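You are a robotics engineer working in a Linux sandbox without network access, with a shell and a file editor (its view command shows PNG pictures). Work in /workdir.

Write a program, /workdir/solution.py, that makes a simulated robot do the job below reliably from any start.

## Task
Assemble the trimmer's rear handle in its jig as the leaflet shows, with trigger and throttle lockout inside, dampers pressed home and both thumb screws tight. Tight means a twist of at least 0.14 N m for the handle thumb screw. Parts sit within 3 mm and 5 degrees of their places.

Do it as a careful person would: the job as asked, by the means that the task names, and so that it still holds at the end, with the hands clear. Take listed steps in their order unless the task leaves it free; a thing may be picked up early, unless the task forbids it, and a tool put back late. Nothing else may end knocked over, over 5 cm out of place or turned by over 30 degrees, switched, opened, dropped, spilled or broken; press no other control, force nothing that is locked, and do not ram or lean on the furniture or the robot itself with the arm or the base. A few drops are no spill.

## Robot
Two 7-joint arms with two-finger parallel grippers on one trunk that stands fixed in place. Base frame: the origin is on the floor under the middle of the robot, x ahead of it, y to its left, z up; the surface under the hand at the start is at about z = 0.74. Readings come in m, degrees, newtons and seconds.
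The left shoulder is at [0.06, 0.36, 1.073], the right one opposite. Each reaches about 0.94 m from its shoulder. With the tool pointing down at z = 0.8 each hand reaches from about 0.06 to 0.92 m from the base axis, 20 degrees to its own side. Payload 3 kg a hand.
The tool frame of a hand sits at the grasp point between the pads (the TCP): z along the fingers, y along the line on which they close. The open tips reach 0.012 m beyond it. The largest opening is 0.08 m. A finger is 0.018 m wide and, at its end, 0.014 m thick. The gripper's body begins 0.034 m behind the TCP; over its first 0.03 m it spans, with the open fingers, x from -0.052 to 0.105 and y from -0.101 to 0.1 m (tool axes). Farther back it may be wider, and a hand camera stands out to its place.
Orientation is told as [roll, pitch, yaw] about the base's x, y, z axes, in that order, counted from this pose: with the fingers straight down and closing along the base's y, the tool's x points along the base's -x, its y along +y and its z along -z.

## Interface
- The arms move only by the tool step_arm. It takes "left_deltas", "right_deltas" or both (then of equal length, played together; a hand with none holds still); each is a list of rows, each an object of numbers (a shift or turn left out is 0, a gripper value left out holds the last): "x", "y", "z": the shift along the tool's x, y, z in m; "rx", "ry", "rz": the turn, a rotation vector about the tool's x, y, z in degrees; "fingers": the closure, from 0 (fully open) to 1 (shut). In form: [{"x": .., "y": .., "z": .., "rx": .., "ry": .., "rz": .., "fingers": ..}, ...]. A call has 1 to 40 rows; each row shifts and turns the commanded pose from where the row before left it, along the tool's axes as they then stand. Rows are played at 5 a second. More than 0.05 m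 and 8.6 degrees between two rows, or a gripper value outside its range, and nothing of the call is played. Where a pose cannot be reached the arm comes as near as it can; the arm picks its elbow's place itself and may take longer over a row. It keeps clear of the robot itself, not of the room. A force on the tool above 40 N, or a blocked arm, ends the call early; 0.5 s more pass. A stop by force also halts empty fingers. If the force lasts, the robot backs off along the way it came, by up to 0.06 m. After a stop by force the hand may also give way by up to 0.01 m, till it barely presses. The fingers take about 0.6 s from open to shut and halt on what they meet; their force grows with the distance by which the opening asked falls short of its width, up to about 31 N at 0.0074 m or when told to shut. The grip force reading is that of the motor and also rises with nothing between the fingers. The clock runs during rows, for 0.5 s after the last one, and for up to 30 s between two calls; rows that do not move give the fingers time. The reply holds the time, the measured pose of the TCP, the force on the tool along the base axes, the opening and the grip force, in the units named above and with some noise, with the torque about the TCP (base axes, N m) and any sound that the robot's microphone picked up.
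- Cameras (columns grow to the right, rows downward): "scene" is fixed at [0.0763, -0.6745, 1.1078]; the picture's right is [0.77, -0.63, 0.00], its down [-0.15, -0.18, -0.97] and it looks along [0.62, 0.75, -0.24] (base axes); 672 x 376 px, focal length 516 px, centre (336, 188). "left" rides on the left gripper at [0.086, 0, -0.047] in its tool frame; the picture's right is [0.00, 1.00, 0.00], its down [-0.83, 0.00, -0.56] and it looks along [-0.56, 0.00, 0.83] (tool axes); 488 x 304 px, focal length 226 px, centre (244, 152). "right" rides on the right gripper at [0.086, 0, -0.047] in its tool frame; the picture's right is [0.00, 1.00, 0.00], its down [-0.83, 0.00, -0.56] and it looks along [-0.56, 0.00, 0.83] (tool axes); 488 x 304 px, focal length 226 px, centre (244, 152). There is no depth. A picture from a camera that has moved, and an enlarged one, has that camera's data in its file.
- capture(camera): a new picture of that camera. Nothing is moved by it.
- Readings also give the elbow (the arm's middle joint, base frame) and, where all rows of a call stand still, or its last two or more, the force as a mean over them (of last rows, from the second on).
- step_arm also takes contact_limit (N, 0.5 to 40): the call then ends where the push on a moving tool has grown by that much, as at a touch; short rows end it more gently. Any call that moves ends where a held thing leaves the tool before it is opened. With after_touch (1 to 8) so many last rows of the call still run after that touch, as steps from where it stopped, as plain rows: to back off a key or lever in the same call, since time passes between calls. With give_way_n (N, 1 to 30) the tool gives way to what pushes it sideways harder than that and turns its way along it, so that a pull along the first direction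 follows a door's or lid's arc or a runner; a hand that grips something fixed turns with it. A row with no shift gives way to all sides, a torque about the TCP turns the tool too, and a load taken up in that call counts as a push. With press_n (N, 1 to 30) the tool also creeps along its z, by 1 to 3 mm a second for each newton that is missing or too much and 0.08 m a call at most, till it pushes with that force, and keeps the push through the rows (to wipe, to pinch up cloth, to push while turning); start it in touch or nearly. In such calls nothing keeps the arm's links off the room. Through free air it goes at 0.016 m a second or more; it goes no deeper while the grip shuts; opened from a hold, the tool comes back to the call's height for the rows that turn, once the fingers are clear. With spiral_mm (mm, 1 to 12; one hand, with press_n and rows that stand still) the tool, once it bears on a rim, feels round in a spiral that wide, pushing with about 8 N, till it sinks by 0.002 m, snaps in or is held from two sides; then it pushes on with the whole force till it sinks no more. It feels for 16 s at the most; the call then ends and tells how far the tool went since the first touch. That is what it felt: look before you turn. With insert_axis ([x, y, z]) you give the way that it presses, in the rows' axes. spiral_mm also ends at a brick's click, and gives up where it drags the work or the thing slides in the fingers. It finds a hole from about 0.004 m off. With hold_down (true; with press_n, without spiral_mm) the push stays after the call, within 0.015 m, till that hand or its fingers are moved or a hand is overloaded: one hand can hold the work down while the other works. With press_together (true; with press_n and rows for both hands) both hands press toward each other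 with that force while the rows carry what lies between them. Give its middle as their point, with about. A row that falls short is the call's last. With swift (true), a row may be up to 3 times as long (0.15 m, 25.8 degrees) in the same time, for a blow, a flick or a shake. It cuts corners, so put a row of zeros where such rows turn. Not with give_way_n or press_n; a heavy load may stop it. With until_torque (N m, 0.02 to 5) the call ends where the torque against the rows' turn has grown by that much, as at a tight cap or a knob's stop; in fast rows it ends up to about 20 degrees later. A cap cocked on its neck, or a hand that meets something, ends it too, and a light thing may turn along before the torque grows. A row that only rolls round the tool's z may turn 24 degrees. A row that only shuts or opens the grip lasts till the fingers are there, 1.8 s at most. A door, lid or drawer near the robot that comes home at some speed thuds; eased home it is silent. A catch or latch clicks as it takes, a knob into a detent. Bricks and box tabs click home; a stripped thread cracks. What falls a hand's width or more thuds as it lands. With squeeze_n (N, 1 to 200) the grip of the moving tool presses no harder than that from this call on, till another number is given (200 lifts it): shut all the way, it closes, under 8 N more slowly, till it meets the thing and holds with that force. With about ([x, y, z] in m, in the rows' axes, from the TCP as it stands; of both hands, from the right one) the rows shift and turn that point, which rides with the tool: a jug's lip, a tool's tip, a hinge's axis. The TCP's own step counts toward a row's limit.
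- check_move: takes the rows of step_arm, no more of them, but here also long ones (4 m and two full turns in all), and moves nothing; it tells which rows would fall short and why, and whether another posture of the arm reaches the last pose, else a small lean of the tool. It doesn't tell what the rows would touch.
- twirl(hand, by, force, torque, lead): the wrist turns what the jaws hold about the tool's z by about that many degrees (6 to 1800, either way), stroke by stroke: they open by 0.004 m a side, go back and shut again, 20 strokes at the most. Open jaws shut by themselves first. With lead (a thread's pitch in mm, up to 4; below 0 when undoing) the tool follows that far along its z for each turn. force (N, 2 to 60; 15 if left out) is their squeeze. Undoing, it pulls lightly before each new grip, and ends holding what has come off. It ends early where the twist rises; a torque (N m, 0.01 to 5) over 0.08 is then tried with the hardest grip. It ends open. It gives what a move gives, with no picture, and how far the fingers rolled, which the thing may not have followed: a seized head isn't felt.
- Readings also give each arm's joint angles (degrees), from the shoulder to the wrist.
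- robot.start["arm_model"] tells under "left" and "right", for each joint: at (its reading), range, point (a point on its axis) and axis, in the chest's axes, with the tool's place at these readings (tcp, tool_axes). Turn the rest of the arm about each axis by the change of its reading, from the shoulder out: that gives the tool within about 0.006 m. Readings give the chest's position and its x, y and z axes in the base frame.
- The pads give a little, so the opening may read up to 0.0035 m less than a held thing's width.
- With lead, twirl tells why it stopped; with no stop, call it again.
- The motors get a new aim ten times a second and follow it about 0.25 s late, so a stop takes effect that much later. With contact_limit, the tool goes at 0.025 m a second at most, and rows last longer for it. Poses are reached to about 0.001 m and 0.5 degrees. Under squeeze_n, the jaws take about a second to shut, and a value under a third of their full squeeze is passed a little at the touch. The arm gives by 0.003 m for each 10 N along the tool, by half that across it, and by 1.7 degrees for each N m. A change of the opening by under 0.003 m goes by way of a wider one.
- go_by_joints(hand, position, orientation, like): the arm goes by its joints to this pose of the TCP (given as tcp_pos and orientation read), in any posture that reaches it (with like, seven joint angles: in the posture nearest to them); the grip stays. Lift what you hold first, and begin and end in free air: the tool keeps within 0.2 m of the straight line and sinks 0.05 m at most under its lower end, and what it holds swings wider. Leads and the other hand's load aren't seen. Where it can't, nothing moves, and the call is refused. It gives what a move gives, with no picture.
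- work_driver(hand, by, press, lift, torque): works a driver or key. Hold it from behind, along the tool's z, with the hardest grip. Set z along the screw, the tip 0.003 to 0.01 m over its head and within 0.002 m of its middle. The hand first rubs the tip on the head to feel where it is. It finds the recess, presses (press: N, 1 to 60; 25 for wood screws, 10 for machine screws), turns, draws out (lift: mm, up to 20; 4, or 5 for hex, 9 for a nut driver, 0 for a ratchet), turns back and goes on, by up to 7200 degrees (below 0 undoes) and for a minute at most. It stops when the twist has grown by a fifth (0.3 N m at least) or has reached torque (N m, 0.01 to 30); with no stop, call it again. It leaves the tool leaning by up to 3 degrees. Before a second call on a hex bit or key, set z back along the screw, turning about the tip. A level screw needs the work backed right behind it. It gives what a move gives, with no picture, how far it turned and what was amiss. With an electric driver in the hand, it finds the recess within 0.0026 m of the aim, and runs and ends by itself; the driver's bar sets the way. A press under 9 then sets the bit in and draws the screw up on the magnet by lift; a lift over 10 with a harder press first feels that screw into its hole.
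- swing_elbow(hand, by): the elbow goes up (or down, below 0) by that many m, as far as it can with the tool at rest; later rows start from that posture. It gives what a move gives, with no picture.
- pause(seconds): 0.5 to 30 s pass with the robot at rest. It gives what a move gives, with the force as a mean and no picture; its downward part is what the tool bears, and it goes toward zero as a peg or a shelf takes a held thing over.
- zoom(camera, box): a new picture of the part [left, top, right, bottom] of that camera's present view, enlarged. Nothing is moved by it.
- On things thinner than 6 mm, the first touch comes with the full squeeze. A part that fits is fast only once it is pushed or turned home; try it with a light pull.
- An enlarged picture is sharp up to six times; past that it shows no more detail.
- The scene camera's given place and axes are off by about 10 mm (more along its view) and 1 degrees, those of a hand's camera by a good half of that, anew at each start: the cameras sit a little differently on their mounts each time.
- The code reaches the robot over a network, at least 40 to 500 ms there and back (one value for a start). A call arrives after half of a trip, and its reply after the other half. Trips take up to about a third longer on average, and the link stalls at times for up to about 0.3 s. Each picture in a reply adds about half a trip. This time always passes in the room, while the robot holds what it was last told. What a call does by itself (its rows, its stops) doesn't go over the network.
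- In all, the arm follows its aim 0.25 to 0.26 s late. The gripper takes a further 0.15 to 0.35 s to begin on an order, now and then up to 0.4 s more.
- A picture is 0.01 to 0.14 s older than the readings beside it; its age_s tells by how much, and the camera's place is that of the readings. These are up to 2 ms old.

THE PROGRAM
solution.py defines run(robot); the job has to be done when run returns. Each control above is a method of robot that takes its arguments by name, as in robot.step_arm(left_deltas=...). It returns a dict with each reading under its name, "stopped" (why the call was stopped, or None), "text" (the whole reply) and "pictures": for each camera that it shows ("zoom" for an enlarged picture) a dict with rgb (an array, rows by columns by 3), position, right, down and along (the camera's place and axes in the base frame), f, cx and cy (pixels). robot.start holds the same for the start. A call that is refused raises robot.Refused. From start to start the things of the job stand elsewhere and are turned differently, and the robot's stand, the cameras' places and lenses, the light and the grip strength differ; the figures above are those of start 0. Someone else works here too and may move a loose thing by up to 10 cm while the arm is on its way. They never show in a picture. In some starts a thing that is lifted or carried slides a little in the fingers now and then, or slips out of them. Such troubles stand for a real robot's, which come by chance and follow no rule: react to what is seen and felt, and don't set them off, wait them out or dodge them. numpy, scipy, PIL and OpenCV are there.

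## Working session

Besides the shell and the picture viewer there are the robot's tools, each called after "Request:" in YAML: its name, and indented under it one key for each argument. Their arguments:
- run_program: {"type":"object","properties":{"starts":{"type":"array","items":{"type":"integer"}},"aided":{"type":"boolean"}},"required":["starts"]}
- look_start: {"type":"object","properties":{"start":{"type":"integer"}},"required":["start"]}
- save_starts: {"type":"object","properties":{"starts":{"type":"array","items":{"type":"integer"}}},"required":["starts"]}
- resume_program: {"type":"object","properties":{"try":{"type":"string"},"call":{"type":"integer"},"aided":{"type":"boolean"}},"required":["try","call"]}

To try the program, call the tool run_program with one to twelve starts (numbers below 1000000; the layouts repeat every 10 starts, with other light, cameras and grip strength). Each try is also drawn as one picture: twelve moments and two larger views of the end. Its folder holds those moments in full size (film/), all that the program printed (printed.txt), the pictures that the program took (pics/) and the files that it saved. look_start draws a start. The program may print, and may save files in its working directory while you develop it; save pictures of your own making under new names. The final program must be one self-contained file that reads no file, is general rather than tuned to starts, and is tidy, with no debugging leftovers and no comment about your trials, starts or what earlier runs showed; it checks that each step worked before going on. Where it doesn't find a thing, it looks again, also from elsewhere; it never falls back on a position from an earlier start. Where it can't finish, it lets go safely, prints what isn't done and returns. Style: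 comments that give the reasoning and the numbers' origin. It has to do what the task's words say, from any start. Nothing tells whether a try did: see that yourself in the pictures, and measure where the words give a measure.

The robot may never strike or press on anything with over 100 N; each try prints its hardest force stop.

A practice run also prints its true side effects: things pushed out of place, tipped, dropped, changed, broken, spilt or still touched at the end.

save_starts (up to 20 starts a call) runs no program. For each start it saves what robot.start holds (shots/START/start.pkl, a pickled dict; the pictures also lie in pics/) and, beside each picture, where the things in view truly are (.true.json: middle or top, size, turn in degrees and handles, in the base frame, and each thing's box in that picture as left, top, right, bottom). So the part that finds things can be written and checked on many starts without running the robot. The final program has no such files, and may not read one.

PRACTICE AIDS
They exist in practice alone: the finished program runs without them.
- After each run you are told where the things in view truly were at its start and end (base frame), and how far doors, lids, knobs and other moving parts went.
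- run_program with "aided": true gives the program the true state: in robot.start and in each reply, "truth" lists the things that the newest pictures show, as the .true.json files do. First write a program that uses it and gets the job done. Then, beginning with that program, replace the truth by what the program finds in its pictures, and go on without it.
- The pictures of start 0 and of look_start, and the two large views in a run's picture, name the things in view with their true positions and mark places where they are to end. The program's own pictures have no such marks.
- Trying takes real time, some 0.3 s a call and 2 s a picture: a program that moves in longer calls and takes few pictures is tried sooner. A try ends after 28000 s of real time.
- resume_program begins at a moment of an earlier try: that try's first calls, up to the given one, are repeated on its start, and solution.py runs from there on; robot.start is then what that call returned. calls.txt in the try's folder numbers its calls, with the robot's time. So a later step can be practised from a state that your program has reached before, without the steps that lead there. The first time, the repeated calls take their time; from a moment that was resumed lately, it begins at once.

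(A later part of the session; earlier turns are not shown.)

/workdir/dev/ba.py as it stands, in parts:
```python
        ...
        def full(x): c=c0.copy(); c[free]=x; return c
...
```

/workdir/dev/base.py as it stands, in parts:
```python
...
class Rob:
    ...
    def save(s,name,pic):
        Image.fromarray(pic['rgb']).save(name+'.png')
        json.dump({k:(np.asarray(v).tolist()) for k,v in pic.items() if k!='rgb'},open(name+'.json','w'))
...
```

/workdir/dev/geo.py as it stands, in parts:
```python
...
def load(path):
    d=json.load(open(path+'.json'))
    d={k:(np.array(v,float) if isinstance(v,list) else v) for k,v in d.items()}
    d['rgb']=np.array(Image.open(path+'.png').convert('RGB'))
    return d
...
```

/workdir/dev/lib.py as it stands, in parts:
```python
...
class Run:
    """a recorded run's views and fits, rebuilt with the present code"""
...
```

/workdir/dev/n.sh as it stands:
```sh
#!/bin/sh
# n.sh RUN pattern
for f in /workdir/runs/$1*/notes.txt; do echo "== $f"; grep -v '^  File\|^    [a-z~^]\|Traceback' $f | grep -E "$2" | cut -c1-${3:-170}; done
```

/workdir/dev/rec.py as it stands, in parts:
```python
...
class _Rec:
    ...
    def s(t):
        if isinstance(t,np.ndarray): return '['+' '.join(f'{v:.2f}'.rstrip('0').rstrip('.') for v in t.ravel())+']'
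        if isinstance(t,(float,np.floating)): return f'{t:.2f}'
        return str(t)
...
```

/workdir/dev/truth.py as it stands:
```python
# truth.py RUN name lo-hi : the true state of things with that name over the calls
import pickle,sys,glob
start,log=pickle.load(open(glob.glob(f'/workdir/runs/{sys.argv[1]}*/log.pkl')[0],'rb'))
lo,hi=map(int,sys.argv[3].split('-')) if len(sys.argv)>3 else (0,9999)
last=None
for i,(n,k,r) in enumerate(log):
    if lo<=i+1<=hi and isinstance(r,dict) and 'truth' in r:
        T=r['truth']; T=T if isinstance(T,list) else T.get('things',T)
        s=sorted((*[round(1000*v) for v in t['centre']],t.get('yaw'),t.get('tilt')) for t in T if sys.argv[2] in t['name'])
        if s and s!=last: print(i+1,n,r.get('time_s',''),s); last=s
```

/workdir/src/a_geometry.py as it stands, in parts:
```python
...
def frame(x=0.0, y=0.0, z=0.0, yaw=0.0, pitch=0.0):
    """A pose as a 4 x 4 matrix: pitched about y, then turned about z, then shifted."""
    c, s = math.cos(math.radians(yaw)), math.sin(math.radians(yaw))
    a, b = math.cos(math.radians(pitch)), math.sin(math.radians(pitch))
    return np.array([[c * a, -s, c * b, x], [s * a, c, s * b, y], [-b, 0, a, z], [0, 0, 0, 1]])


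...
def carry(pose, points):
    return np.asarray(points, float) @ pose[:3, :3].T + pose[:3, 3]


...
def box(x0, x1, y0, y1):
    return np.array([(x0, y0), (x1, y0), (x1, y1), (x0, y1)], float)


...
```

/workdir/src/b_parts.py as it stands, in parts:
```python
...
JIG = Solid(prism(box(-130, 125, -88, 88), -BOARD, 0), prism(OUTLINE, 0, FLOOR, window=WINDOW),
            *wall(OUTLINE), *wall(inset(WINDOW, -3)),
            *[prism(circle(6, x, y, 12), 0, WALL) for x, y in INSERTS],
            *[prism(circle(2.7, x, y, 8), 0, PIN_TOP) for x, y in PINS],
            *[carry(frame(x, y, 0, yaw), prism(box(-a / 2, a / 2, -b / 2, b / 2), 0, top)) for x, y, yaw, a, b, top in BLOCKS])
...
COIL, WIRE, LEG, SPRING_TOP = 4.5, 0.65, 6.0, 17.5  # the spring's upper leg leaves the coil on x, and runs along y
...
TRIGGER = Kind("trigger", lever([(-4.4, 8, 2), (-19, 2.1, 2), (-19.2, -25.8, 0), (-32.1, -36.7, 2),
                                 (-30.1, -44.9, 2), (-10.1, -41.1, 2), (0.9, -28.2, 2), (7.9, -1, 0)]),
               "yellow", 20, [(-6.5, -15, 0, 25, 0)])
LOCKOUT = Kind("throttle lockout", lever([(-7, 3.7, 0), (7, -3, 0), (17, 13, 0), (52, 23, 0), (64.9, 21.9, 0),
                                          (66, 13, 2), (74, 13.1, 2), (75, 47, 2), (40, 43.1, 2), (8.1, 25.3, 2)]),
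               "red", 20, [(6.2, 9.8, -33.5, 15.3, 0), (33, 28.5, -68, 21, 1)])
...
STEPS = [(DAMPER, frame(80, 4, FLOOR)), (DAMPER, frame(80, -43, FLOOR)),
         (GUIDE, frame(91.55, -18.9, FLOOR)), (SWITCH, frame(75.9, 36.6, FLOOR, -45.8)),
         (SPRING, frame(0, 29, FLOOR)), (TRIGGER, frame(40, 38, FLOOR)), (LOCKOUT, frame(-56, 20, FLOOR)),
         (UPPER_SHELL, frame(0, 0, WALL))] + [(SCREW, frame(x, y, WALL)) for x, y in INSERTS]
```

```bash
cd /workdir/dev; ./n.sh 017_start7 "." 200 | sed -n 1,260p
```

```text
== /workdir/runs/017_start7/notes.txt
 32 jig? 0.70 0.00 [885.83 101.21 751.1 0 -0 -110.18]
 32 jig? 0.54 1.00 [766.39 -207.47 752.77 -0 -0 -90.68]
 32 jig? 0.63 1.00 [774.73 -202.83 749.4 -0 -0 -90.3]
 32 jig? 0.52 0.50 [775.68 -200.46 750.56 0 0 -89.08]
 32 jig? 0.75 0.75 [774.86 -201.03 750.55 0 -0 -89.59]
 44 calibrated right [-1.04 4.22 -8.48 -0.34 0.46 -0.05] [768.9 -203.76 750.93 -0 -0 -90.04] 0.86
 46     lower [-0.5 0.24 -11.57] [-0.8, -1.0, 0.0] stopped in row 6 (right hand): the force None
 47 calibrated right [-0.93 4.07 -9.97 -0.53 0.44 0.12] [768.75 -203.81 752.48 -0 -0 -90.17] 0.87
 60 calibrated left [-1.63 -1.68 -0.18 -0.54 -0.3 -0.67] [768.67 -203.82 750.74 -0 -0 -89.98] 0.83
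 60 calibrated left [-1.02 -0.26 -2.21 -0.4 -0.52 -0.59] [768.01 -203.42 752.45 -0 -0 -90.18] 0.84
 60 upper shell [(0.57, 885, 104, -110)]
 60 throttle lockout [(1.06, 728, 106, -113)]
 60 trigger [(1.08, 647, 11, 12)]
 60 stop switch [(1.07, 593, -313, -180)]
 60 cable guide [(0.9, 599, -436, 67)]
 60 damper [(1.0, 627, -181, 0), (0.93, 659, -545, 0)]
 60 thumb screw [(1.01, 795, -369, 0), (0.84, 672, -446, 0)]
 60 return spring [(0.77, 903, -338, 0), (0.65, 638, -161, 0), (0.57, 949, 259, 0), (0.56, 662, -766, 0)]
 60 plan damper right direct cost 1.25 pitch 0.00 0.00 yaw 30.00 grip [0 0 23.5] stretch 516.77 634.43
 64   measured damper 1 [627.47 -183.12 740.46 0 0 0.17] change [0.37 -1.88 -0.03] 1.00
 64 plan damper right direct cost 0.64 pitch -0.00 0.00 yaw 30.00 grip [0 0 23.5] stretch 516.57 634.43
 66     lower [-1.23 -0.62 -0.14] [-0.1, 0.1, -0.1] None None
 67   measured damper 2 [627.39 -183.22 740.7 0 0 0.17] change [-0.07 -0.09 0.25] 0.81
 70   shut 17.10 26.00 [-0.5, -0.4, 0.6]
 71   in hand [-1.14 -0.41 -0.05 0.24 0.2 -0.01] 1.00
 74   hold [0 0] 0.82 0.82 fit [1.11 -0.16 -0.39 -0.55 -1.49 0.02] 0.97 17.10
 76   hold [0 0] 0.82 0.82 fit [0.33 -0.16 -0.07 -0.5 -0.61 0.01] 1.00 17.10
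 76   aligned [-0 0.17 0.74] 0.33
 77     lower [0.22 -0.19 -1.66] [0.2, 0.5, 1.8] None snap
 78   hold [0 0] 0.76 0.76 fit [2.93 0.03 -1.88 0.18 -3.21 0.04] 0.98 17.10
 78   gap -0.34 [0.22 -0.19 0.34]
 84   shell [768.08 -204.53 752.48 -0 -0 -90.6] 0.84 change [0.72 -0.67 -0 -0 0 -0.43]
 86   share 1.00
 86   sits damper [0.57 0 0.53] 0.62 [0.28 -0.79 150.43] time 135.80
 86 plan damper right direct cost 1.27 pitch -0.00 0.00 yaw 150.00 grip [0 0 23.5] stretch 548.21 586.91
 88   measured damper 1 [660.53 -544.27 740.45 -0 0 -0.35] change [1.75 0.46 -0.03] 1.00
 88 plan damper right direct cost 0.64 pitch -0.00 0.00 yaw 150.00 grip [0 0 23.5] stretch 549.72 586.91
 90     lower [0.03 -0.37 0.75] [-0.1, -0.3, -0.2] None None
 91   measured damper 2 [660.56 -544.25 740.5 -0 0 -0.35] change [0.02 0.02 0.04] 0.77
 93   shut 17.30 26.20 [-0.2, -0.3, -0.4]
 94   in hand [0.68 -0.52 -0.83 0.06 0.11 -0.07] 1.00
 97   hold [0 0] 0.70 0.70 fit [1.27 0.02 -0.93 0.08 -0.35 -0.1] 0.95 17.30
107   hold [0 0] 0.70 0.70 fit [1.36 0.06 -0.85 0.21 -1.39 -0.07] 1.00 17.30
107   aligned [-0.45 -0.24 -0.34] 0.42
108     lower [-1.17 -0.67 -1.14] [0.5, 0.5, -0.3] stopped in row 13 (right hand): the forc snap
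109   hold [0 0] 0.66 0.66 fit [2.33 -0.17 -1.28 -0.44 -2.76 -0.12] 0.99 17.30
109   gap -0.86 [-1.17 -0.67 0.86]
115   shell [767.82 -204.5 752.48 -0 0 -90.21] 0.85 change [-0.02 -0.27 -0 -0 0 0.39]
117   share 0.98
117   sits damper [0.38 -0.33 0.42] 0.98 [0.99 0.06 29.61] time 177.10
117 plan cable guide right direct cost 3.64 pitch 0.00 0.00 yaw 90.00 grip [0 0 25.1] stretch 466.81 609.42
119   measured cable guide 1 [600.64 -435.54 740.49 -0 0 66.33] change [2.12 0.57 0] 0.99
119 plan cable guide right direct cost 3.00 pitch 0.00 0.00 yaw 90.00 grip [0 0 25.1] stretch 468.78 609.42
121     lower [-0.16 0.06 0.39] [0.2, -0.1, 0.4] None None
122   measured cable guide 2 [600.65 -435.47 740.37 -0 0 66.55] change [0.01 0.07 -0.11] 0.97
124   shut 10.70 25.80 [-0.8, -0.1, 1.2]
125   in hand [-0.12 -0.05 -0.31 0.35 0.13 0.14] 1.00
128   hold [0 -0.11] 0.69 0.71 fit [-0.48 -0.16 -0.2 -0.13 2.04 0.25] 1.00 10.70
132   hold [0 -0.11] 0.67 0.69 fit [-0.32 -0.05 -0.12 0.03 1.44 -0.08] 1.00 10.70
132   aligned [-0.11 -0.16 0.47] 0.36
133     lower [-0.62 -0.22 -1.83] [-0.3, -0.5, 0.5] stopped in row 9 (right hand): the force None
134   hold [-0.86 -0.32] 0.26 0.37 fit [-0.1 0.11 -0.02 0.11 -0.02 0.03] 0.28 10.70
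134   SLID
134   gap -0.15 [-0.72 -0.33 0.15]
140   shell [767.58 -204.54 752.48 -0 0 -90.28] 0.84 change [0.04 -0.23 -0 -0 0 -0.06]
142   share 0.66
142   sits cable guide [-0.04 0.48 0.9] 0.96 [0.87 0.24 0.33] time 214.50
142 plan stop switch right direct cost 3.19 pitch 0.00 -0.00 yaw -90.00 grip [0 0 23.5] stretch 458.13 665.62
144   measured stop switch 1 [593.9 -313.8 740.5 0 -0 179.91] change [1.38 -1.25 0.02] 0.87
144 plan stop switch right direct cost 2.35 pitch -0.00 -0.00 yaw -90.00 grip [0 0 23.5] stretch 459.36 665.62
146     lower [-0.4 0 0.2] [-0.1, 1.0, 0.7] None None
147   measured stop switch 2 [593.96 -313.81 740.65 -0 0 -179.41] change [0.06 -0.02 0.14] 0.72
150   shut 19.00 26.30 [0.7, -0.7, 0.1]
151   in hand [-0.08 -0.2 -0.09 -0.12 -0.19 -0.35] 0.69
154   hold [0 0] 0.73 0.73 fit [-0.68 -0.07 0.49 -0.53 -0.83 0.23] 0.62 19.00
156   hold [0 0.16] 0.73 0.73 fit [0.23 -0.34 -0.79 -0.44 2.21 0.29] 0.52 19.00
156   aligned [-0.11 0.38 -0.11] 0.12
157     lower [-0.58 0.2 -2.21] [-1.1, -0.4, 4.3] None None
158   hold [0 0] 0.61 0.61 fit [1.21 0.12 -0.84 -0.18 -2.77 0.89] 0.30 19.00
158   gap 0.21 [-0.58 0.2 -0.21]
165   shell [767.89 -204.24 752.48 0 0 -90.42] 0.84 change [-0.3 0.3 0 -0 0 -0.15]
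167   share 0.88
167   sits stop switch [0.1 -0.32 -0.4] 1.24 [1.23 -0.03 -0.05] time 248.60
171 TROUBLE the return spring isn't where it was
181 return spring [(0.95, 904, -338, 0)]
181   stray [795 -157.5 761.48] 0.99
181   stray [805 -277.5 804.12] 0.99
181   stray [777.5 -137.5 769.48] 0.99
187   recognise return spring [(0.58, 3), (0.59, 4), (0.58, 3), (0.58, 3), (0.59, 3), (0.6, 8), (0.58, 3), (0.58, 5), (0.57, 2)]
187   located return spring 0.60 [903.22 -338.22 749.01] lean 7.54 yaw 37.34
187 plan return spring right via [ 589. -240.] cost 5.67 pitch -24.00 -24.00 yaw -44.75 grip [-2.62 1.58 16.85] stretch 697.21 438.68
189   measured return spring 1 [901.21 -337.56 739.93 -0.57 7.52 8.62] change [-1.04 1.34 -0.06] 0.53
189 plan return spring right via [ 589. -239.] cost 4.80 pitch -24.00 -24.00 yaw -14.88 grip [-3.19 0.58 16.77] stretch 695.77 438.68
191     lower [-0.04 -0.34 0.48] [0.7, -0.3, 0.0] None None
192   measured return spring 2 [901.44 -337.49 739.72 -0.27 7.53 4.1] change [0.23 0.07 -0.22] 0.30
197   shut 10.00 26.20 [-0.3, -0.4, -0.4]
198   in hand [0.42 1.5 0.43 0.15 -0.18 -0.05] 0.12
201   hold [0 0] 0.54 0.54 fit [-0.23 0.64 -1.44 2.94 -6.41 -1.63] 0.75 10.00
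203     lower [-0.47 0.44 -5.13] [1.0, 0.5, 0.3] stopped in row 8 (right hand): the force None
217 return spring [(1.02, 592, -241, 0), (0.48, 502, -466, 0), (0.48, 483, -495, 0)]
217   stray [720 -260 761.48] 1.00
217   stray [697.5 -260 793.48] 1.00
217   stray [720 -237.5 761.48] 1.00
223   recognise return spring [(0.51, 2), (0.51, 2), (0.52, 2), (0.52, 2), (0.51, 2), (0.52, 2), (0.52, 2), (0.52, 2)]
223   located return spring 0.52 [592.25 -241.13 748.32] lean 1.90 yaw 0.11
227 TROUBLE the return spring isn't where it was
237 return spring [(1.04, 592, -241, 0), (0.49, 503, -468, 0), (0.48, 485, -495, 0), (0.46, 673, -435, 0)]
237   stray [720 -260 761.48] 1.00
237   stray [697.5 -260 793.48] 1.00
237   stray [720 -237.5 761.48] 1.00
243   recognise return spring [(0.47, 2), (0.47, 2), (0.48, 2), (0.48, 2), (0.48, 3), (0.48, 3), (0.48, 2), (0.48, 2)]
243   located return spring 0.48 [592.16 -241.07 748.33] lean 2.50 yaw 55.40
247 TROUBLE the return spring isn't where it was
257 return spring [(1.04, 592, -241, 0), (0.49, 501, -474, 0), (0.48, 485, -498, 0), (0.45, 673, -435, 0)]
257   stray [720 -260 761.48] 1.00
257   stray [697.5 -260 793.48] 1.00
257   stray [720 -212.5 761.48] 1.00
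263   recognise return spring [(0.42, 1), (0.42, 1), (0.46, 2), (0.45, 2), (0.45, 2), (0.43, 2), (0.43, 2), (0.45, 2)]
263   located return spring 0.46 [591.72 -240.56 749.02] lean 2.24 yaw 1.90
267 TROUBLE the return spring isn't where it was
277 return spring [(1.05, 592, -241, 0), (0.49, 502, -468, 0), (0.48, 485, -496, 0), (0.45, 673, -436, 0)]
277   stray [720 -260 761.48] 1.00
277   stray [697.5 -260 793.48] 1.00
277   stray [715 -217.5 769.48] 1.00
283   recognise return spring [(0.46, 3), (0.46, 3), (0.48, 3), (0.47, 4), (0.48, 4), (0.47, 3), (0.46, 3), (0.47, 3)]
283   located return spring 0.48 [592.08 -241.29 748.64] lean 3.51 yaw 64.64
287 TROUBLE the return spring isn't where it was
297 return spring [(1.04, 591, -241, 0), (0.49, 502, -471, 0), (0.48, 486, -494, 0), (0.45, 673, -435, 0)]
297   stray [720 -260 761.48] 1.00
297   stray [697.5 -260 793.48] 1.00
297   stray [720 -237.5 761.48] 1.00
303   recognise return spring [(0.46, 2), (0.46, 2), (0.48, 2), (0.46, 2), (0.49, 3), (0.48, 3), (0.47, 2), (0.5, 3)]
303   located return spring 0.50 [591.29 -240.81 749.39] lean 2.99 yaw -59.96
307   spring [591.83 -240.73 740.42 0 0 175.82] 0.64 [175.8, 175.3]
307 plan return spring right direct cost 1.54 pitch 0.00 -0.00 yaw -90.00 grip [0 0 23.5] stretch 468.30 670.66
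309   measured return spring 1 [591.93 -241.77 740.45 -0 0 175.82] change [0.1 -1.04 0.03] 0.76
309 plan return spring right direct cost 0.91 pitch 0.00 -0.00 yaw -90.00 grip [0 0 23.5] stretch 468.17 670.66
311     lower [-0.77 -0.47 0.25] [-0.1, 0.0, 0.4] None None
312   measured return spring 2 [592.25 -242.24 740.38 -0 0 175.82] change [0.32 -0.47 -0.06] 0.42
316   shut 9.90 26.20 [1.2, -0.6, 0.3]
317   in hand [-0.21 0.26 0.03 -0.38 0.08 -0.12] 0.73
320   hold [0 -0.11] 0.65 0.72 fit [-3.43 0.48 2.59 0.49 16.16 -0.09] 0.50 9.70
325   hold [0 -0.11] 0.63 0.70 fit [2.12 0.06 -1.55 0.96 -6.92 0.06] 0.49 9.70
325   aligned [-0.34 -0.23 0.32] 0.23
326     lower [-0.89 -0.08 -2.18] [3.5, 1.0, 1.2] None None
327   hold [0 -0.32] 0.48 0.63 fit [2.59 -0.28 1.68 -0.91 -15.99 -0.01] 0.40 9.60
327   gap 0.18 [-0.89 -0.08 -0.18]
333   shell [767.7 -204.16 752.48 0 0 -90.26] 0.84 change [-0.08 -0.19 0 -0 0 0.17]
337   spring [796.99 -203.68 756.29 0 0 -90.92] 0.69 [-89.9, -89.9]
337   sits return spring [0.29 0.61 -0.19] 0.67 [0 -0 -0.67] time 535.60
337 plan trigger right direct cost 7.28 pitch -0.00 0.00 yaw 90.00 grip [-6.5 -15 23.5] stretch 604.45 658.35
339   measured trigger 1 [648.01 10.23 740.54 0 -0 12.84] change [0.65 -1.06 0.05] 0.86
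339 plan trigger right direct cost 6.64 pitch -0.00 0.00 yaw 90.00 grip [-6.5 -15 23.5] stretch 604.52 658.35
341     lower [0.2 -0.34 -0.46] [0.7, 0.1, 0.0] None None
342   measured trigger 2 [648.02 10.27 740.68 0 -0 13.07] change [0.01 0.04 0.15] 0.70
344   shut 24.10 26.10 [0.2, 0.0, 0.3]
345   in hand [0.3 0.08 -0.77 -0.39 -0.04 -1.06] 0.94
348   hold [0 0] 0.70 0.70 fit [0.72 0.06 -0.49 -0.32 0.12 -0.62] 0.99 24.10
354   hold [0 0] 0.70 0.70 fit [0.95 0.06 -0.45 -0.61 -0.38 -0.42] 0.96 24.10
354   aligned [0.37 0.16 0.27] 0.22
355     lower [-0.39 0.13 -1.99] [-0.8, 0.0, 3.8] None None
356   hold [0 0] 0.68 0.68 fit [0.88 0.01 -0.74 0.44 -0.02 0.14] 0.91 24.10
356   gap -0.01 [-0.39 0.13 0.01]
363   shell [768.77 -203.95 752.48 0 0 -89.86] 0.84 change [-0.21 1.07 -0 -0 0 0.39]
365   share 0.98
365   sits trigger [-0.68 -1.04 0.98] 2.26 [0.47 -0.48 2.16] time 575.80
365 plan throttle lockout left via [601.  -7.] cost 6.49 pitch 0.00 0.00 yaw 56.50 grip [6.2 9.8 16] stretch 645.96 586.99
369   measured throttle lockout 1 [730.57 104.46 740.59 -0 -0 -114.09] change [2.29 -1.14 0.11] 0.96
369 plan throttle lockout left via [601.  -7.] cost 5.80 pitch -0.00 0.00 yaw 56.50 grip [6.2 9.8 16] stretch 648.38 586.99
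371     lower [-1.01 0.4 -0.51] [0.2, 0.3, -0.5] None None
372   measured throttle lockout 2 [730.5 104.4 740.72 -0 -0 -114.06] change [-0.07 -0.06 0.12] 0.92
375   shut 14.90 25.90 [-0.8, 0.3, -0.1]
376   in hand [0.24 -0.91 0.28 -0.27 -0.14 0.57] 0.93
379   hold [0 0] 0.78 0.78 fit [0.13 0.09 -0.12 0.36 -0.65 -0.04] 1.00 14.90
381     lower [-1.13 0.36 -6.37] [1.3, 0.4, -0.6] stopped in row 6 (left hand): the force  None
385 plan throttle lockout right direct cost 1.37 pitch 0.00 -0.00 yaw -123.50 grip [6.2 9.8 23.5] stretch 571.91 684.05
388   measured throttle lockout 1 [600.24 -5.91 740.5 -0 0 -89.4] change [-0.28 0.64 0.02] 0.99
388 plan throttle lockout right direct cost 0.64 pitch -0.00 -0.00 yaw -123.50 grip [6.2 9.8 23.5] stretch 572.10 684.05
390     lower [-0.39 1.09 -0.5] [0.1, -0.1, -0.5] None None
391   measured throttle lockout 2 [600.26 -5.84 740.6 -0 0 -89.4] change [0.02 0.07 0.1] 0.98
394   shut 14.70 26.00 [-0.2, 0.0, -0.7]
395   in hand [0.18 -0.03 0.12 -0.04 -0.09 -0.01] 0.97
398   hold [0 0] 0.86 0.86 fit [-0.93 0.74 1.31 0.78 3.01 -1.15] 0.88 14.70
400   hold [0 0] 0.87 0.87 fit [-0.66 0.35 1.33 -0.02 2.6 -1.02] 0.90 14.70
400   aligned [0.25 0.04 -0.72] 0.17
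401     lower [-0.87 -0.22 -1.89] [-0.4, 0.1, 2.3] None None
402   hold [0.32 0] 0.87 0.87 fit [-0.94 1 0.77 2.44 4.98 -1.63] 0.85 14.70
402   gap -0.11 [-0.87 -0.22 0.11]
408   shell [768.96 -203.51 752.48 0 0 -90.02] 0.83 change [-0.44 0.19 -0 -0 0 -0.16]
410   share 0.94
410   sits throttle lockout [0.29 0.09 -0.12] 2.12 [1.62 1.37 -0.06] time 646.20
410 plan upper shell left via [630.  65.] cost 14.03 pitch 18.00 18.00 yaw -96.00 grip [75.78 -25.07 14.91] stretch 706.39 538.62
414   measured upper shell 1 [886.3 103.7 740.76 -0 0 -110.34] change [0.99 -0.64 0.28] 0.78
414 plan upper shell left via [630.  65.] cost 13.31 pitch 18.00 18.00 yaw -96.00 grip [75.78 -25.07 14.91] stretch 707.34 538.62
416     lower [-0.75 -0.04 0.38] [0.1, -0.5, 1.0] None None
417   measured upper shell 2 [886.34 103.52 741.01 -0 0 -110.42] change [0.04 -0.18 0.25] 0.79
419   shut 51.20 26.30 [-0.4, 0.2, 2.6]
420   in hand [0.15 0.76 -0.29 0.28 0.71 -0.1] 0.81
423   hold [0 0] 1.04 1.04 fit [0.23 -0.03 -0.07 0.38 -0.59 -0.06] 1.00 51.20
425     lower [-0.36 0.87 -8.06] [-0.2, -0.3, 0.5] stopped in row 5 (left hand): the force  None
429 plan upper shell right direct cost 1.29 pitch -0.00 -0.00 yaw 180.00 grip [0 -50 13.8] stretch 594.25 595.50
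432   measured upper shell 1 [630.44 63.61 740.32 0 0 -89.8] change [0.06 -1.02 -0.16] 0.97
432 plan upper shell right direct cost 0.41 pitch -0.00 -0.00 yaw 180.00 grip [0 -50 13.8] stretch 593.58 595.50
435     lower [0.04 -0.37 0.42] [-0.5, 0.4, -0.4] None None
436   measured upper shell 2 [630.58 63.53 740.16 0 0 -89.61] change [0.14 -0.08 -0.17] 0.91
438   shut 23.80 26.30 [-0.7, -0.6, 0.9]
439   in hand [-0.69 0.13 0.18 0.23 0.23 -0.18] 0.96
442   hold [0 0] 0.94 0.94 fit [-0.26 -0.48 -0.12 -0.15 -0.18 0.27] 0.70 23.90
452   hold [0 0] 0.92 0.92 fit [-0.24 -0.49 -0.21 -0.21 -0.18 0.29] 0.68 23.90
452   aligned [-0.19 -0.35 0.5] 0.25
453     lower [-0.57 -0.9 -10.34] [0.0, 0.7, -0.5] stopped in row 6 (right hand): the force None
454     pressed 12 {'spiral_mm': 3} [1.2, -0.4, 0.1] None d): it sank and bears again, or is held from two sides; the commanded pose is now the measured one
455   hold [0 0] 0.77 0.77 fit [-0.24 -0.47 -0.33 -0.29 0.05 0.35] 0.64 23.90
455   gap -0.16 [1.33 1.9 0.16]
461   share 0.78
461   sits upper shell [-1.76 -1.41 0.35] 0.85 [-0.81 0.13 -0.2] time 733.10
461 plan thumb screw right direct cost 0.82 pitch 0.00 -0.00 yaw 165.00 grip [0 0 32] stretch 653.32 611.72
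463   measured thumb screw 1 [796.4 -369.63 740.46 0 0 0.4] change [1.86 -0.45 -0.03] 0.59
463 plan thumb screw right direct cost 0.19 pitch -0.00 -0.00 yaw 165.00 grip [0 0 32] stretch 655.18 611.72
465     lower [-0.1 -0.03 -1.64] [0.2, 0.0, 0.0] None None
466   measured thumb screw 2 [795.51 -369.4 740.45 0 -0 0.4] change [-0.89 0.23 -0.01] 0.47
469   shut 21.20 26.50 [0.7, -0.5, 0.2]
470   in hand [0.44 -0.57 0.12 -0.27 0.65 -0.05] 0.95
473   hold [0 0] 0.83 0.83 fit [-0.8 0.09 0.56 0.33 0.74 -0.04] 0.75 21.20
483   hold [0 0] 0.80 0.80 fit [-0.56 -0.04 0.57 0.22 -0.6 0.01] 0.66 21.20
483   aligned [0.42 1.01 0.69] 0.45
484     lower [0.11 -0.36 -0.91] [-0.9, 0.0, -1.5] None None
485   hold [0 0] 0.70 0.70 fit [-0.12 -0.02 -0.1 0 -0.2 -0.07] 0.40 21.20
485   gap -1.09 [0.11 -0.36 1.09]
492     lower [-0.56 -0.6 0.18] [-0.2, 0.0, -0.1] None None
493   twirl [0.34 -0.3 0.78] None 950.00 None 33.60
494   twirl [1.24 1.7 1.38] None 900.00 None 32.50
495   twirl [0.24 1.4 2.28] the twist at the wrist rose to the torque asked for 319.00 None 32.60
500     lower [-0.56 -0.2 -3.82] [-0.1, 0.2, -0.2] stopped in row 12 (right hand): the forc None
500   top sunk 6.18
501 plan thumb screw right direct cost 0.79 pitch 0.00 -0.00 yaw -75.00 grip [0 0 32] stretch 538.61 636.27
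503   measured thumb screw 1 [674.59 -444.35 740.46 -0 -0 -0.26] change [2.1 1.17 -0.03] 0.58
503 plan thumb screw right direct cost 0.19 pitch -0.00 -0.00 yaw -75.00 grip [0 0 32] stretch 540.50 636.27
505     lower [1.79 -0.25 -1.24] [0.7, 0.7, -0.2] None None
506   measured thumb screw 2 [674.62 -444.4 740.53 -0 -0 -0.26] change [0.03 -0.05 0.07] 0.56
509   shut 21.10 26.50 [0.6, 0.6, 0.8]
510   in hand [-0.4 1.43 0.07 -0.44 0.14 -0.04] 0.92
513   hold [0 0] 0.57 0.57 fit [-1.27 -0.01 0.83 -0.06 0.31 -0] 0.91 21.10
515   hold [0 0] 0.56 0.56 fit [-1.28 0.01 0.87 -0.06 0.21 0.02] 0.90 21.10
515   aligned [0.38 -0.14 0.26] 0.23
516     lower [-0.27 -0.83 -0.44] [-0.1, -0.6, -0.7] None None
517   hold [0 0] 0.52 0.52 fit [-0.51 -0.06 0.6 -0.22 -0.24 0.01] 0.53 21.10
517   gap -1.56 [-0.27 -0.83 1.56]
523     lower [-0.11 0 0.78] [0.9, 0.2, -1.1] None None
524   twirl [-1.21 0.3 3.38] None 1120.00 None 33.90
525   twirl [0.39 1.3 5.48] None 890.00 None 33.20
526   twirl [-0.01 1 5.58] the twist at the wrist rose to the torque asked for 142.00 None 33.20
531     lower [-0.71 -0.1 -3.72] [-0.3, -0.1, 0.5] stopped in row 11 (right hand): the forc None
531   top sunk 6.28
```

```bash
cd /workdir/dev; python3 truth.py 017_start7 return 300-520; python3 truth.py 017_start7 trigger 330-600
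```

```text
300 step_arm 479.5 [(592, -241, 749, 175.0, 0)]
318 step_arm 510.3 [(592, -240, 772, 175.0, 0)]
319 step_arm 514.6 [(796, -204, 802, -92.0, 1)]
321 step_arm 516.1 [(795, -205, 788, -91.0, 1)]
322 step_arm 517.0 [(795, -203, 788, -92.0, 1)]
323 step_arm 517.8 [(795, -205, 788, -92.0, 1)]
324 step_arm 518.7 [(796, -204, 788, -92.0, 1)]
326 step_arm 522.6 [(797, -204, 765, -91.0, 2)]
328 step_arm 524.8 [(797, -204, 765, -91.0, 0)]
358 step_arm 564.5 [(798, -203, 765, -104.0, 0)]
403 step_arm 638.2 [(799, -203, 765, -104.0, 0)]
454 step_arm 724.0 [(797, -204, 765, -105.0, 0)]
330 step_arm 527.6 [(641, -10, 749, 13.0, 0)]
343 step_arm 544.9 [(640, -10, 750, 15.0, 0)]
346 step_arm 548.0 [(641, -10, 774, 15.0, 0)]
347 step_arm 552.8 [(786, -232, 802, -90.0, 1)]
349 step_arm 554.2 [(788, -232, 790, -89.0, 1)]
350 step_arm 555.1 [(787, -233, 789, -89.0, 1)]
351 step_arm 556.0 [(788, -232, 788, -90.0, 1)]
352 step_arm 556.8 [(787, -232, 789, -89.0, 0)]
353 step_arm 557.9 [(787, -233, 788, -89.0, 0)]
355 step_arm 561.8 [(788, -233, 766, -89.0, 0)]
358 step_arm 564.5 [(789, -233, 765, -87.0, 0)]
454 step_arm 724.0 [(788, -233, 765, -88.0, 0)]
484 step_arm 761.2 [(790, -230, 766, -92.0, 0)]
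486 step_arm 762.9 [(790, -230, 765, -92.0, 0)]
493 twirl 838.0 [(789, -231, 765, -93.0, 0)]
495 twirl 944.9 [(789, -232, 765, -93.0, 0)]
516 step_arm 979.0 [(789, -231, 765, -94.0, 0)]
518 step_arm 980.6 [(789, -232, 765, -94.0, 0)]
525 twirl 1114.4 [(789, -232, 765, -93.0, 0)]
526 twirl 1140.1 [(790, -232, 765, -93.0, 0)]
```

```bash
cd /workdir/dev; cat > /tmp/p.py <<'E'
from lib import *
S=5
im=np.full((150*S,250*S,3),255,np.uint8)
def P(p): p=np.asarray(p)[...,:2]; return np.round((p*(1,-1)+(130,80))*S).astype(np.int32)
for b in JIG.bodies[1:]: cv2.polylines(im,[P(b[0])],True,(120,120,120),1)
for k,seat in STEPS[:7]:
    for b in k.solid.bodies:
        for ring in b[:2]: cv2.polylines(im,[P(carry(seat,ring))],True,(200,0,0),1)
    for x,y,d,w,c in k.grips[:2]:
        if k in (TRIGGER,LOCKOUT):
          for s in(-1,1):
            cv2.polylines(im,[P(carry(seat@frame(x,y,0,d),np.c_[box(s*w/2,s*(w/2+14),-9,9),np.zeros(4)]))],True,(0,0,255),1)
sp=STEPS[4][1]
cv2.polylines(im,[P(carry(sp,np.c_[box(COIL-WIRE,COIL+WIRE,0,LEG),np.zeros(4)]))],True,(0,150,0),1)
Image.fromarray(im).save('/workdir/pics/a.png')
r=Run('017_start7')
for i in range(352,362):
    n,k,rep=r.log[i]
    print(i+1,n,str(k)[:100], isinstance(rep,dict) and [ (t['name'],t['yaw']) for t in rep.get('truth',[]) if 'return' in t['name']], rep.get('right_opening'),rep.get('right_ft_force'))
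E
PYTHONPATH=. python3 /tmp/p.py
```

```text
Traceback (most recent call last):
  File "/tmp/p.py", line 1, in <module>
    from lib import *
  File "/workdir/dev/lib.py", line 3, in <module>
    exec(''.join(open(f).read() for f in sorted(glob.glob('/workdir/src/[a-z]_*.py'))))
    ~~~~^^^^^^^^^^^^^^^^^^^^^^^^^^^^^^^^^^^^^^^^^^^^^^^^^^^^^^^^^^^^^^^^^^^^^^^^^^^^^^^
  File "<string>", line 7, in <module>
ModuleNotFoundError: No module named 'cv2'
```

View /workdir/pics/a.png

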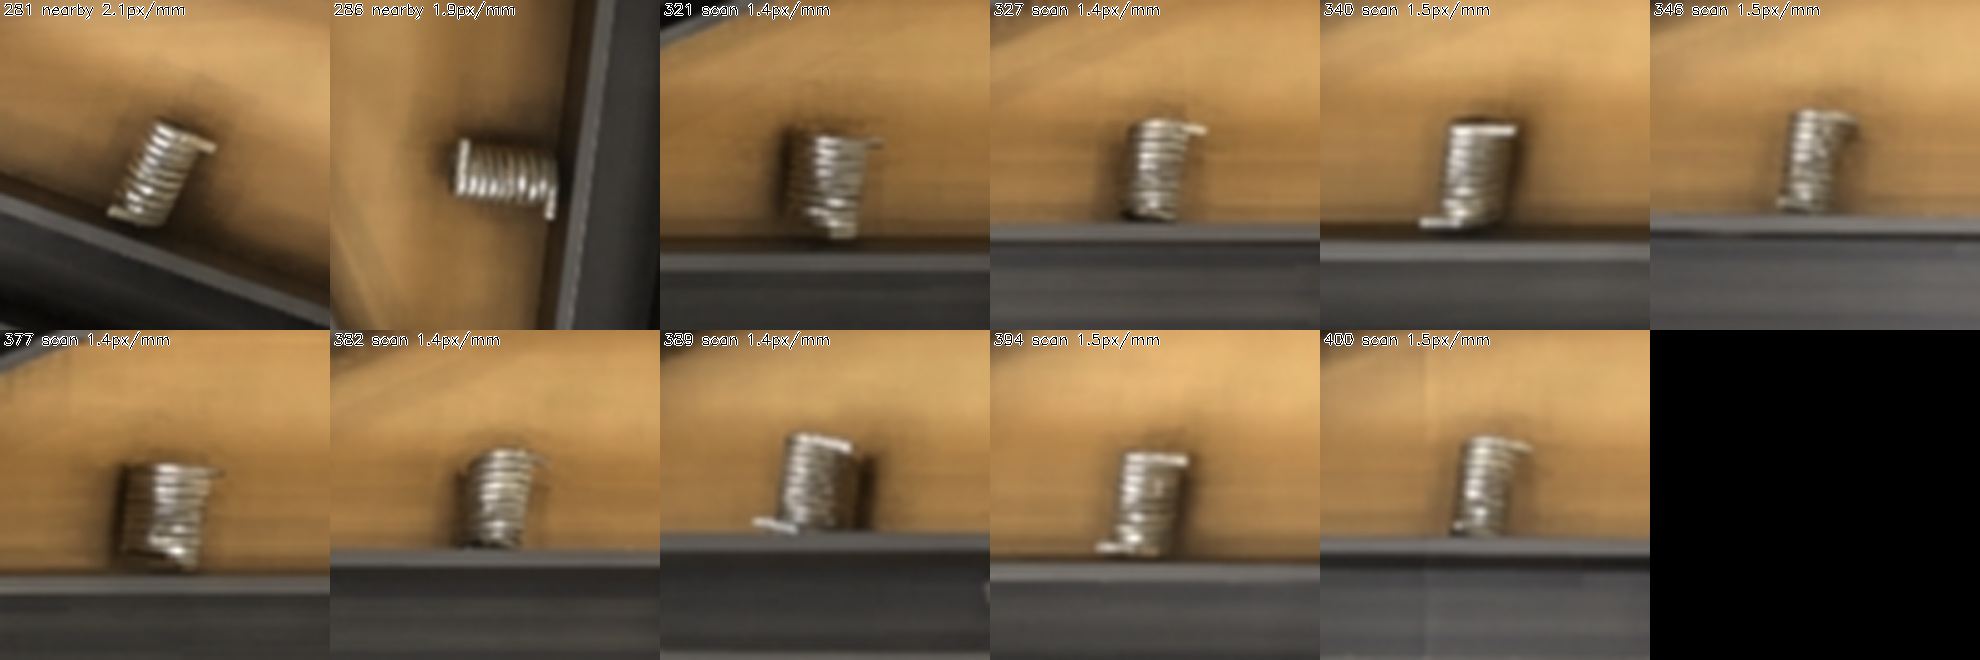

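```bash
cd /workdir/dev; echo $PYTHONPATH; cat > /workdir/dev/py <<'E'
#!/bin/sh
cd /workdir/dev; PYTHONPATH=/workdir/dev:$PYTHONPATH exec python3 "$@"
E
chmod +x py; ./py /tmp/p.py
```

```text
353 step_arm {'right_deltas': [{'x': 0.00010214179970398617, 'y': -0.0004044608271411505, 'z': 0.0001171343713892 [('return spring', -91.0)] 0.0241 [-1.0, 0.0, -0.5]
354 zoom {'camera': 'right', 'box': [140, 133, 384, 285]} [('return spring', -91.0)] None None
355 step_arm {'right_deltas': [{'x': -4.1652934021490536e-05, 'y': 1.7214910517535688e-05, 'z': 0.001899165135136 [('return spring', -91.0)] 0.0241 [-0.8, 0.0, 3.8]
356 zoom {'camera': 'right', 'box': [140, 133, 384, 285]} [('return spring', -91.0)] None None
357 step_arm {'right_deltas': [{'x': 2.9321471886305516e-06, 'y': -2.932129325159849e-06, 'z': -0.000839989764896 [('return spring', -91.0)] 0.0241 [-0.6, 0.2, 3.6]
358 step_arm {'right_deltas': [{'fingers': 0.6625}]} [('return spring', -104.0)] 0.0272 [-0.6, -0.1, -0.3]
359 step_arm {'right_deltas': [{'x': 0.00013962180339143515, 'y': 0.0, 'z': -0.009999025240093034, 'rx': -8.91681 [('return spring', -104.0)] 0.0272 [-0.6, 0.5, -0.4]
360 step_arm {'right_deltas': [{'x': 0.0005584872135658543, 'y': 2.842170943040401e-17, 'z': -0.03999610096037225 [('return spring', -104.0)] 0.0796 [0.0, -0.1, 0.4]
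361 zoom {'camera': 'right', 'box': [161, 85, 344, 199]} [('return spring', -104.0)] None None
362 step_arm {'right_deltas': [{'x': 0.002478846028596877, 'y': 0.0007984556810042704, 'z': -0.000887304393625299 [('return spring', -104.0)] 0.0796 [-0.3, 0.5, -0.8]
```

View /workdir/pics/a.png

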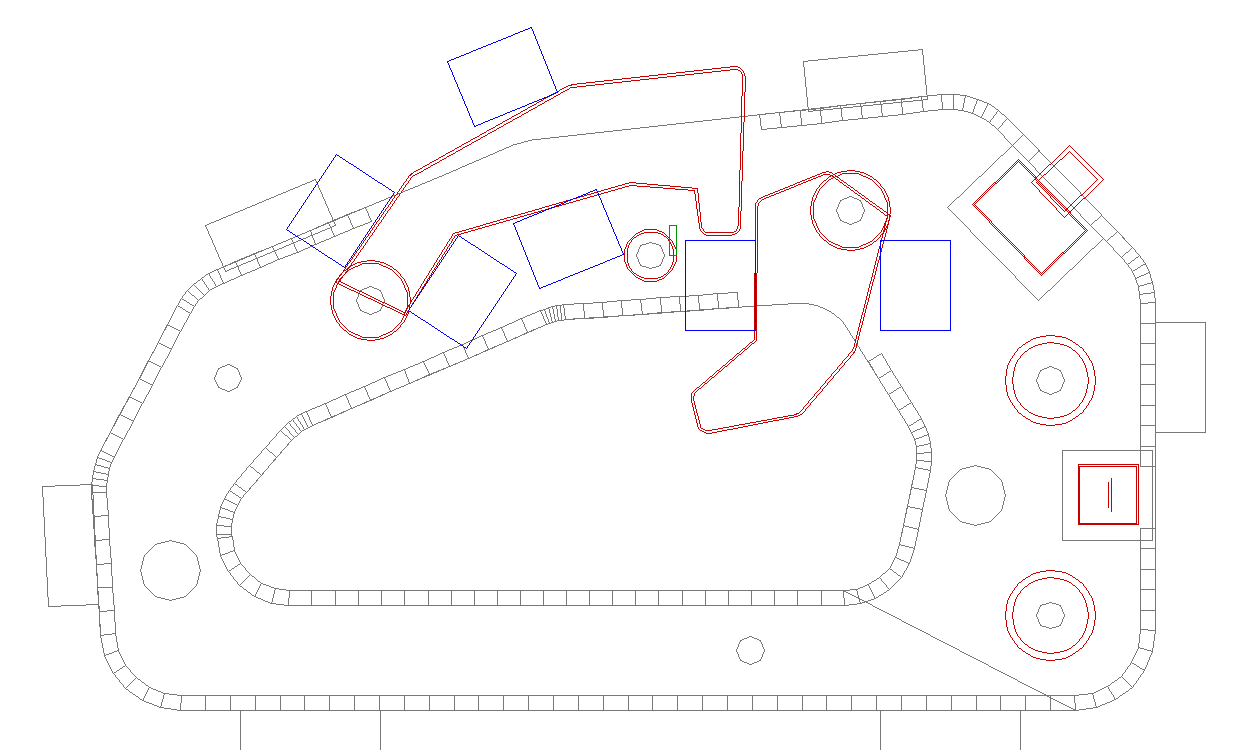

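```bash
cd /workdir/dev; cat > /tmp/p.py <<'E'
import pickle,sys,glob
import numpy as np
for d in sorted(glob.glob('/workdir/runs/01*/')):
    try: start,log=pickle.load(open(d+'log.pkl','rb'))
    except Exception: continue
    if not any(n=='twirl' for n,k,r in log): continue
    print('==',d)
    for name in ['return','trigger','lockout','lower','upper']:
        last=None; out=[]
        seated=False
        for i,(n,k,r) in enumerate(log):
            if isinstance(r,dict) and 'truth' in r:
                T=[t for t in r['truth'] if name in t['name']]
                if T:
                    t=T[0]; s=(*[round(1000*v) for v in t['centre']],round(t['yaw']))
                    if (764<=s[2]<=766 and t['tilt']<2 and abs(s[3]+90)<20) or name=='lower' or (name=='upper' and 772<=s[2]<=774 and abs(s[3]+90)<4):
                        if s!=last: out.append(f'{i+1}{n[0]}:{s[0]},{s[1]},{s[3]}'); last=s
        print(name,' '.join(out[-16:]))
    print('twirls',[i+1 for i,(n,k,r) in enumerate(log) if n=='twirl'])
E
./py /tmp/p.py; cat /workdir/runs/017_start7/printed.txt | head -60; ls /workdir/runs/017_start7
```

```text
== /workdir/runs/013_start0/
return 
trigger 
lockout 
lower 
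upper 
twirls [288, 289, 290, 318, 319, 320]
== /workdir/runs/013_start4/
return 
trigger 
lockout 
lower 
upper 
twirls [298, 299, 300, 329, 330, 331]
== /workdir/runs/017_start7/
return 328s:797,-204,-91 358s:798,-203,-104 403s:799,-203,-104 454s:797,-204,-105
trigger 355s:788,-233,-89 358s:789,-233,-87 454s:788,-233,-88 484s:790,-230,-92 486s:790,-230,-92 493t:789,-231,-93 495t:789,-232,-93 516s:789,-231,-94 518s:789,-232,-94 525t:789,-232,-93 526t:790,-232,-93
lockout 401s:809,-181,-90 454s:808,-182,-90 484s:808,-180,-89 493t:809,-181,-90 494t:808,-181,-90 495t:808,-182,-89 500s:808,-181,-89 516s:809,-181,-90 518s:809,-182,-90 525t:808,-182,-89 526t:809,-182,-89
lower 7s:769,-199,-90 77s:768,-199,-90 358s:769,-199,-90 401s:769,-198,-90 454s:768,-199,-90 484s:768,-198,-90 486s:769,-198,-90 493t:769,-199,-91 494t:768,-199,-90 516s:768,-198,-90 518s:769,-199,-90 525t:768,-199,-90 526t:769,-199,-90
upper 440s:630,69,-90 454s:767,-199,-90 484s:769,-198,-90 493t:769,-198,-91 494t:768,-199,-90 516s:768,-198,-91 518s:769,-199,-91 524t:768,-199,-91 525t:768,-199,-90 526t:769,-199,-90
twirls [493, 494, 495, 524, 525, 526]
Trying again: the return spring isn't where it was.
Trying again: the return spring isn't where it was.
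Trying again: the return spring isn't where it was.
Trying again: the return spring isn't where it was.
Trying again: the return spring isn't where it was.
The handle is assembled and both thumb screws are tight.
calls 533 cpu 77.3
calls.txt
film
film.png
log.pkl
meta.pkl
notes.txt
pics
printed.txt
solution.py
```

```bash
cd /workdir/dev; python3 truth.py 017_start7 upper 436-500; python3 truth.py 017_start7 lower 400-500;  python3 truth.py 017_start7 thumb 470-533; ./n.sh 01[3-6] "upper shell|pressed|gap" 150 | grep -A6 "plan upper shell.*direct" | tail -50; sed -n 470,495p ../runs/017_start7/calls.txt | cut -c1-200
```

```text
436 zoom  [(630, 69, 747, -90.0, 0)]
440 step_arm 701.8 [(630, 69, 772, -90.0, 0)]
441 step_arm 706.9 [(770, -197, 799, -90.0, 0)]
443 step_arm 708.4 [(768, -198, 786, -90.0, 1)]
444 step_arm 709.3 [(769, -196, 787, -90.0, 0)]
445 step_arm 710.2 [(768, -198, 786, -90.0, 0)]
446 step_arm 711.1 [(770, -197, 786, -90.0, 0)]
447 step_arm 712.0 [(769, -198, 787, -90.0, 0)]
448 step_arm 712.9 [(768, -197, 786, -90.0, 1)]
449 step_arm 713.7 [(768, -198, 786, -90.0, 1)]
450 step_arm 714.6 [(769, -197, 786, -90.0, 0)]
453 step_arm 717.7 [(769, -197, 782, -91.0, 1)]
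454 step_arm 724.0 [(767, -199, 773, -90.0, 0)]
484 step_arm 761.2 [(769, -198, 773, -90.0, 0)]
493 twirl 838.0 [(769, -198, 773, -91.0, 0)]
494 twirl 900.0 [(768, -199, 773, -90.0, 0)]
400 zoom  [(769, -199, 763, -90.0, 0)]
401 step_arm 636.5 [(769, -198, 763, -90.0, 0)]
454 step_arm 724.0 [(768, -199, 763, -90.0, 0)]
484 step_arm 761.2 [(768, -198, 763, -90.0, 0)]
486 step_arm 762.9 [(769, -198, 763, -90.0, 0)]
493 twirl 838.0 [(769, -199, 763, -91.0, 0)]
494 twirl 900.0 [(768, -199, 763, -90.0, 0)]
470 zoom  [(675, -445, 757, 97.0, 0), (796, -370, 757, -125.0, 0)]
471 step_arm 746.6 [(675, -445, 757, 97.0, 0), (796, -370, 781, -125.0, 0)]
472 step_arm 749.5 [(675, -445, 757, 97.0, 0), (749, -269, 816, -170.0, 0)]
474 step_arm 751.0 [(675, -445, 757, 97.0, 0), (749, -268, 800, -170.0, 0)]
475 step_arm 751.9 [(675, -445, 757, 97.0, 0), (750, -269, 799, -170.0, 0)]
476 step_arm 752.7 [(675, -445, 757, 97.0, 0), (750, -269, 800, -170.0, 0)]
477 step_arm 753.6 [(675, -445, 757, 97.0, 0), (750, -268, 800, -170.0, 0)]
478 step_arm 754.5 [(675, -445, 757, 97.0, 0), (751, -269, 800, -170.0, 0)]
479 step_arm 755.4 [(675, -445, 757, 97.0, 0), (750, -270, 800, -170.0, 0)]
480 step_arm 756.2 [(675, -445, 757, 97.0, 0), (750, -268, 800, -170.0, 0)]
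482 step_arm 758.0 [(675, -445, 757, 97.0, 0), (750, -270, 799, -170.0, 1)]
483 zoom  [(675, -445, 757, 97.0, 0), (750, -270, 800, -170.0, 1)]
484 step_arm 761.2 [(675, -445, 757, 97.0, 0), (750, -268, 782, -170.0, 0)]
493 twirl 838.0 [(675, -445, 757, 97.0, 0), (749, -269, 780, -39.0, 0)]
494 twirl 900.0 [(675, -445, 757, 97.0, 0), (749, -269, 778, 142.0, 0)]
495 twirl 944.9 [(675, -445, 757, 97.0, 0), (749, -270, 777, 159.0, 0)]
508 step_arm 964.5 [(674, -445, 757, 96.0, 0), (749, -270, 777, 159.0, 0)]
511 step_arm 967.4 [(674, -445, 782, 96.0, 0), (749, -270, 777, 159.0, 0)]
512 step_arm 974.3 [(735, -108, 815, -69.0, 0), (749, -270, 777, 159.0, 0)]
514 step_arm 975.8 [(735, -108, 800, -68.0, 0), (749, -270, 777, 159.0, 0)]
516 step_arm 979.0 [(735, -107, 782, -69.0, 0), (749, -269, 777, 159.0, 0)]
518 step_arm 980.6 [(736, -108, 782, -69.0, 0), (750, -269, 777, 159.0, 0)]
524 twirl 1053.2 [(736, -108, 779, -108.0, 0), (749, -270, 777, 159.0, 0)]
525 twirl 1114.4 [(735, -108, 777, 80.0, 0), (749, -269, 777, 160.0, 0)]
526 twirl 1140.1 [(735, -109, 777, -98.0, 0), (750, -270, 777, 160.0, 0)]
531 step_arm 1153.2 [(736, -109, 777, -98.0, 0), (750, -270, 777, 160.0, 0)]
240 plan upper shell left direct cost 6.38 pitch -12.00 grip [-61.35 -50 14.68] stretch 705.19 628.79
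242   measured upper shell 1 [825.46 281.2 740.15 0 -0 61.01] change [0.63 -1.13 -0.05] 0.73
242 plan upper shell left direct cost 5.21 pitch -12.00 grip [-61.35 -50 14.68] stretch 705.50 628.79
245   measured upper shell 2 [825.09 280.7 739.77 0 -0 60.99] change [-0.37 -0.5 -0.38] 0.57
280     pressed {'spiral_mm': 3} [1.83 -2.19 1.17] [-0.1, -0.3, 0.6] None d): it sank and bears again, or is held from two sides; the commanded pose i
== /workdir/runs/013_start3/notes.txt
 65 upper shell [(0.74, 783, 103, -106)]
== /workdir/runs/013_start4/notes.txt
 61 upper shell [(np.float64(0.67), 833, 282, -169)]
--
251 plan upper shell left direct cost 1.57 pitch 0.00 grip [-20 -50 13.8] stretch 503.51 685.13
253   measured upper shell 1 [671.75 194.96 740.31 -0 0 -88.71] change [1.3 0.32 0.02] 0.81
253 plan upper shell left direct cost 0.74 pitch 0.00 grip [-20 -50 13.8] stretch 504.59 685.13
256   measured upper shell 2 [671.72 195.14 740.22 -0 -0 -88.7] change [-0.02 0.18 -0.09] 0.72
318     pressed {'spiral_mm': 3} [2.31 -0.97 1.16] [0.3, 0.1, 1.0] None d): it sank and bears again, or is held from two sides; the commanded pose is 
== /workdir/runs/014_start3/notes.txt
 66 upper shell [(0.73, 784, 103, -106)]
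 90     pressed 12 {} [-6.6, -0.8, 12.6] snap 
 91   gap -0.10 [-0.1 0.07 0.1]
470 744.8 s zoom
471 746.6 s step_arm
472 749.5 s step_arm
473 749.7 s zoom
474 751.0 s step_arm
475 751.9 s step_arm
476 752.7 s step_arm
477 753.6 s step_arm
478 754.5 s step_arm
479 755.4 s step_arm
480 756.2 s step_arm
481 757.1 s step_arm
482 758.0 s step_arm
483 758.1 s zoom
484 761.2 s step_arm
485 761.3 s zoom
486 762.9 s step_arm
487 764.3 s step_arm
488 765.9 s step_arm
489 766.1 s zoom
490 772.1 s step_arm
491 773.2 s step_arm
492 776.1 s step_arm
493 838.0 s twirl
494 900.0 s twirl
495 944.9 s twirl
```

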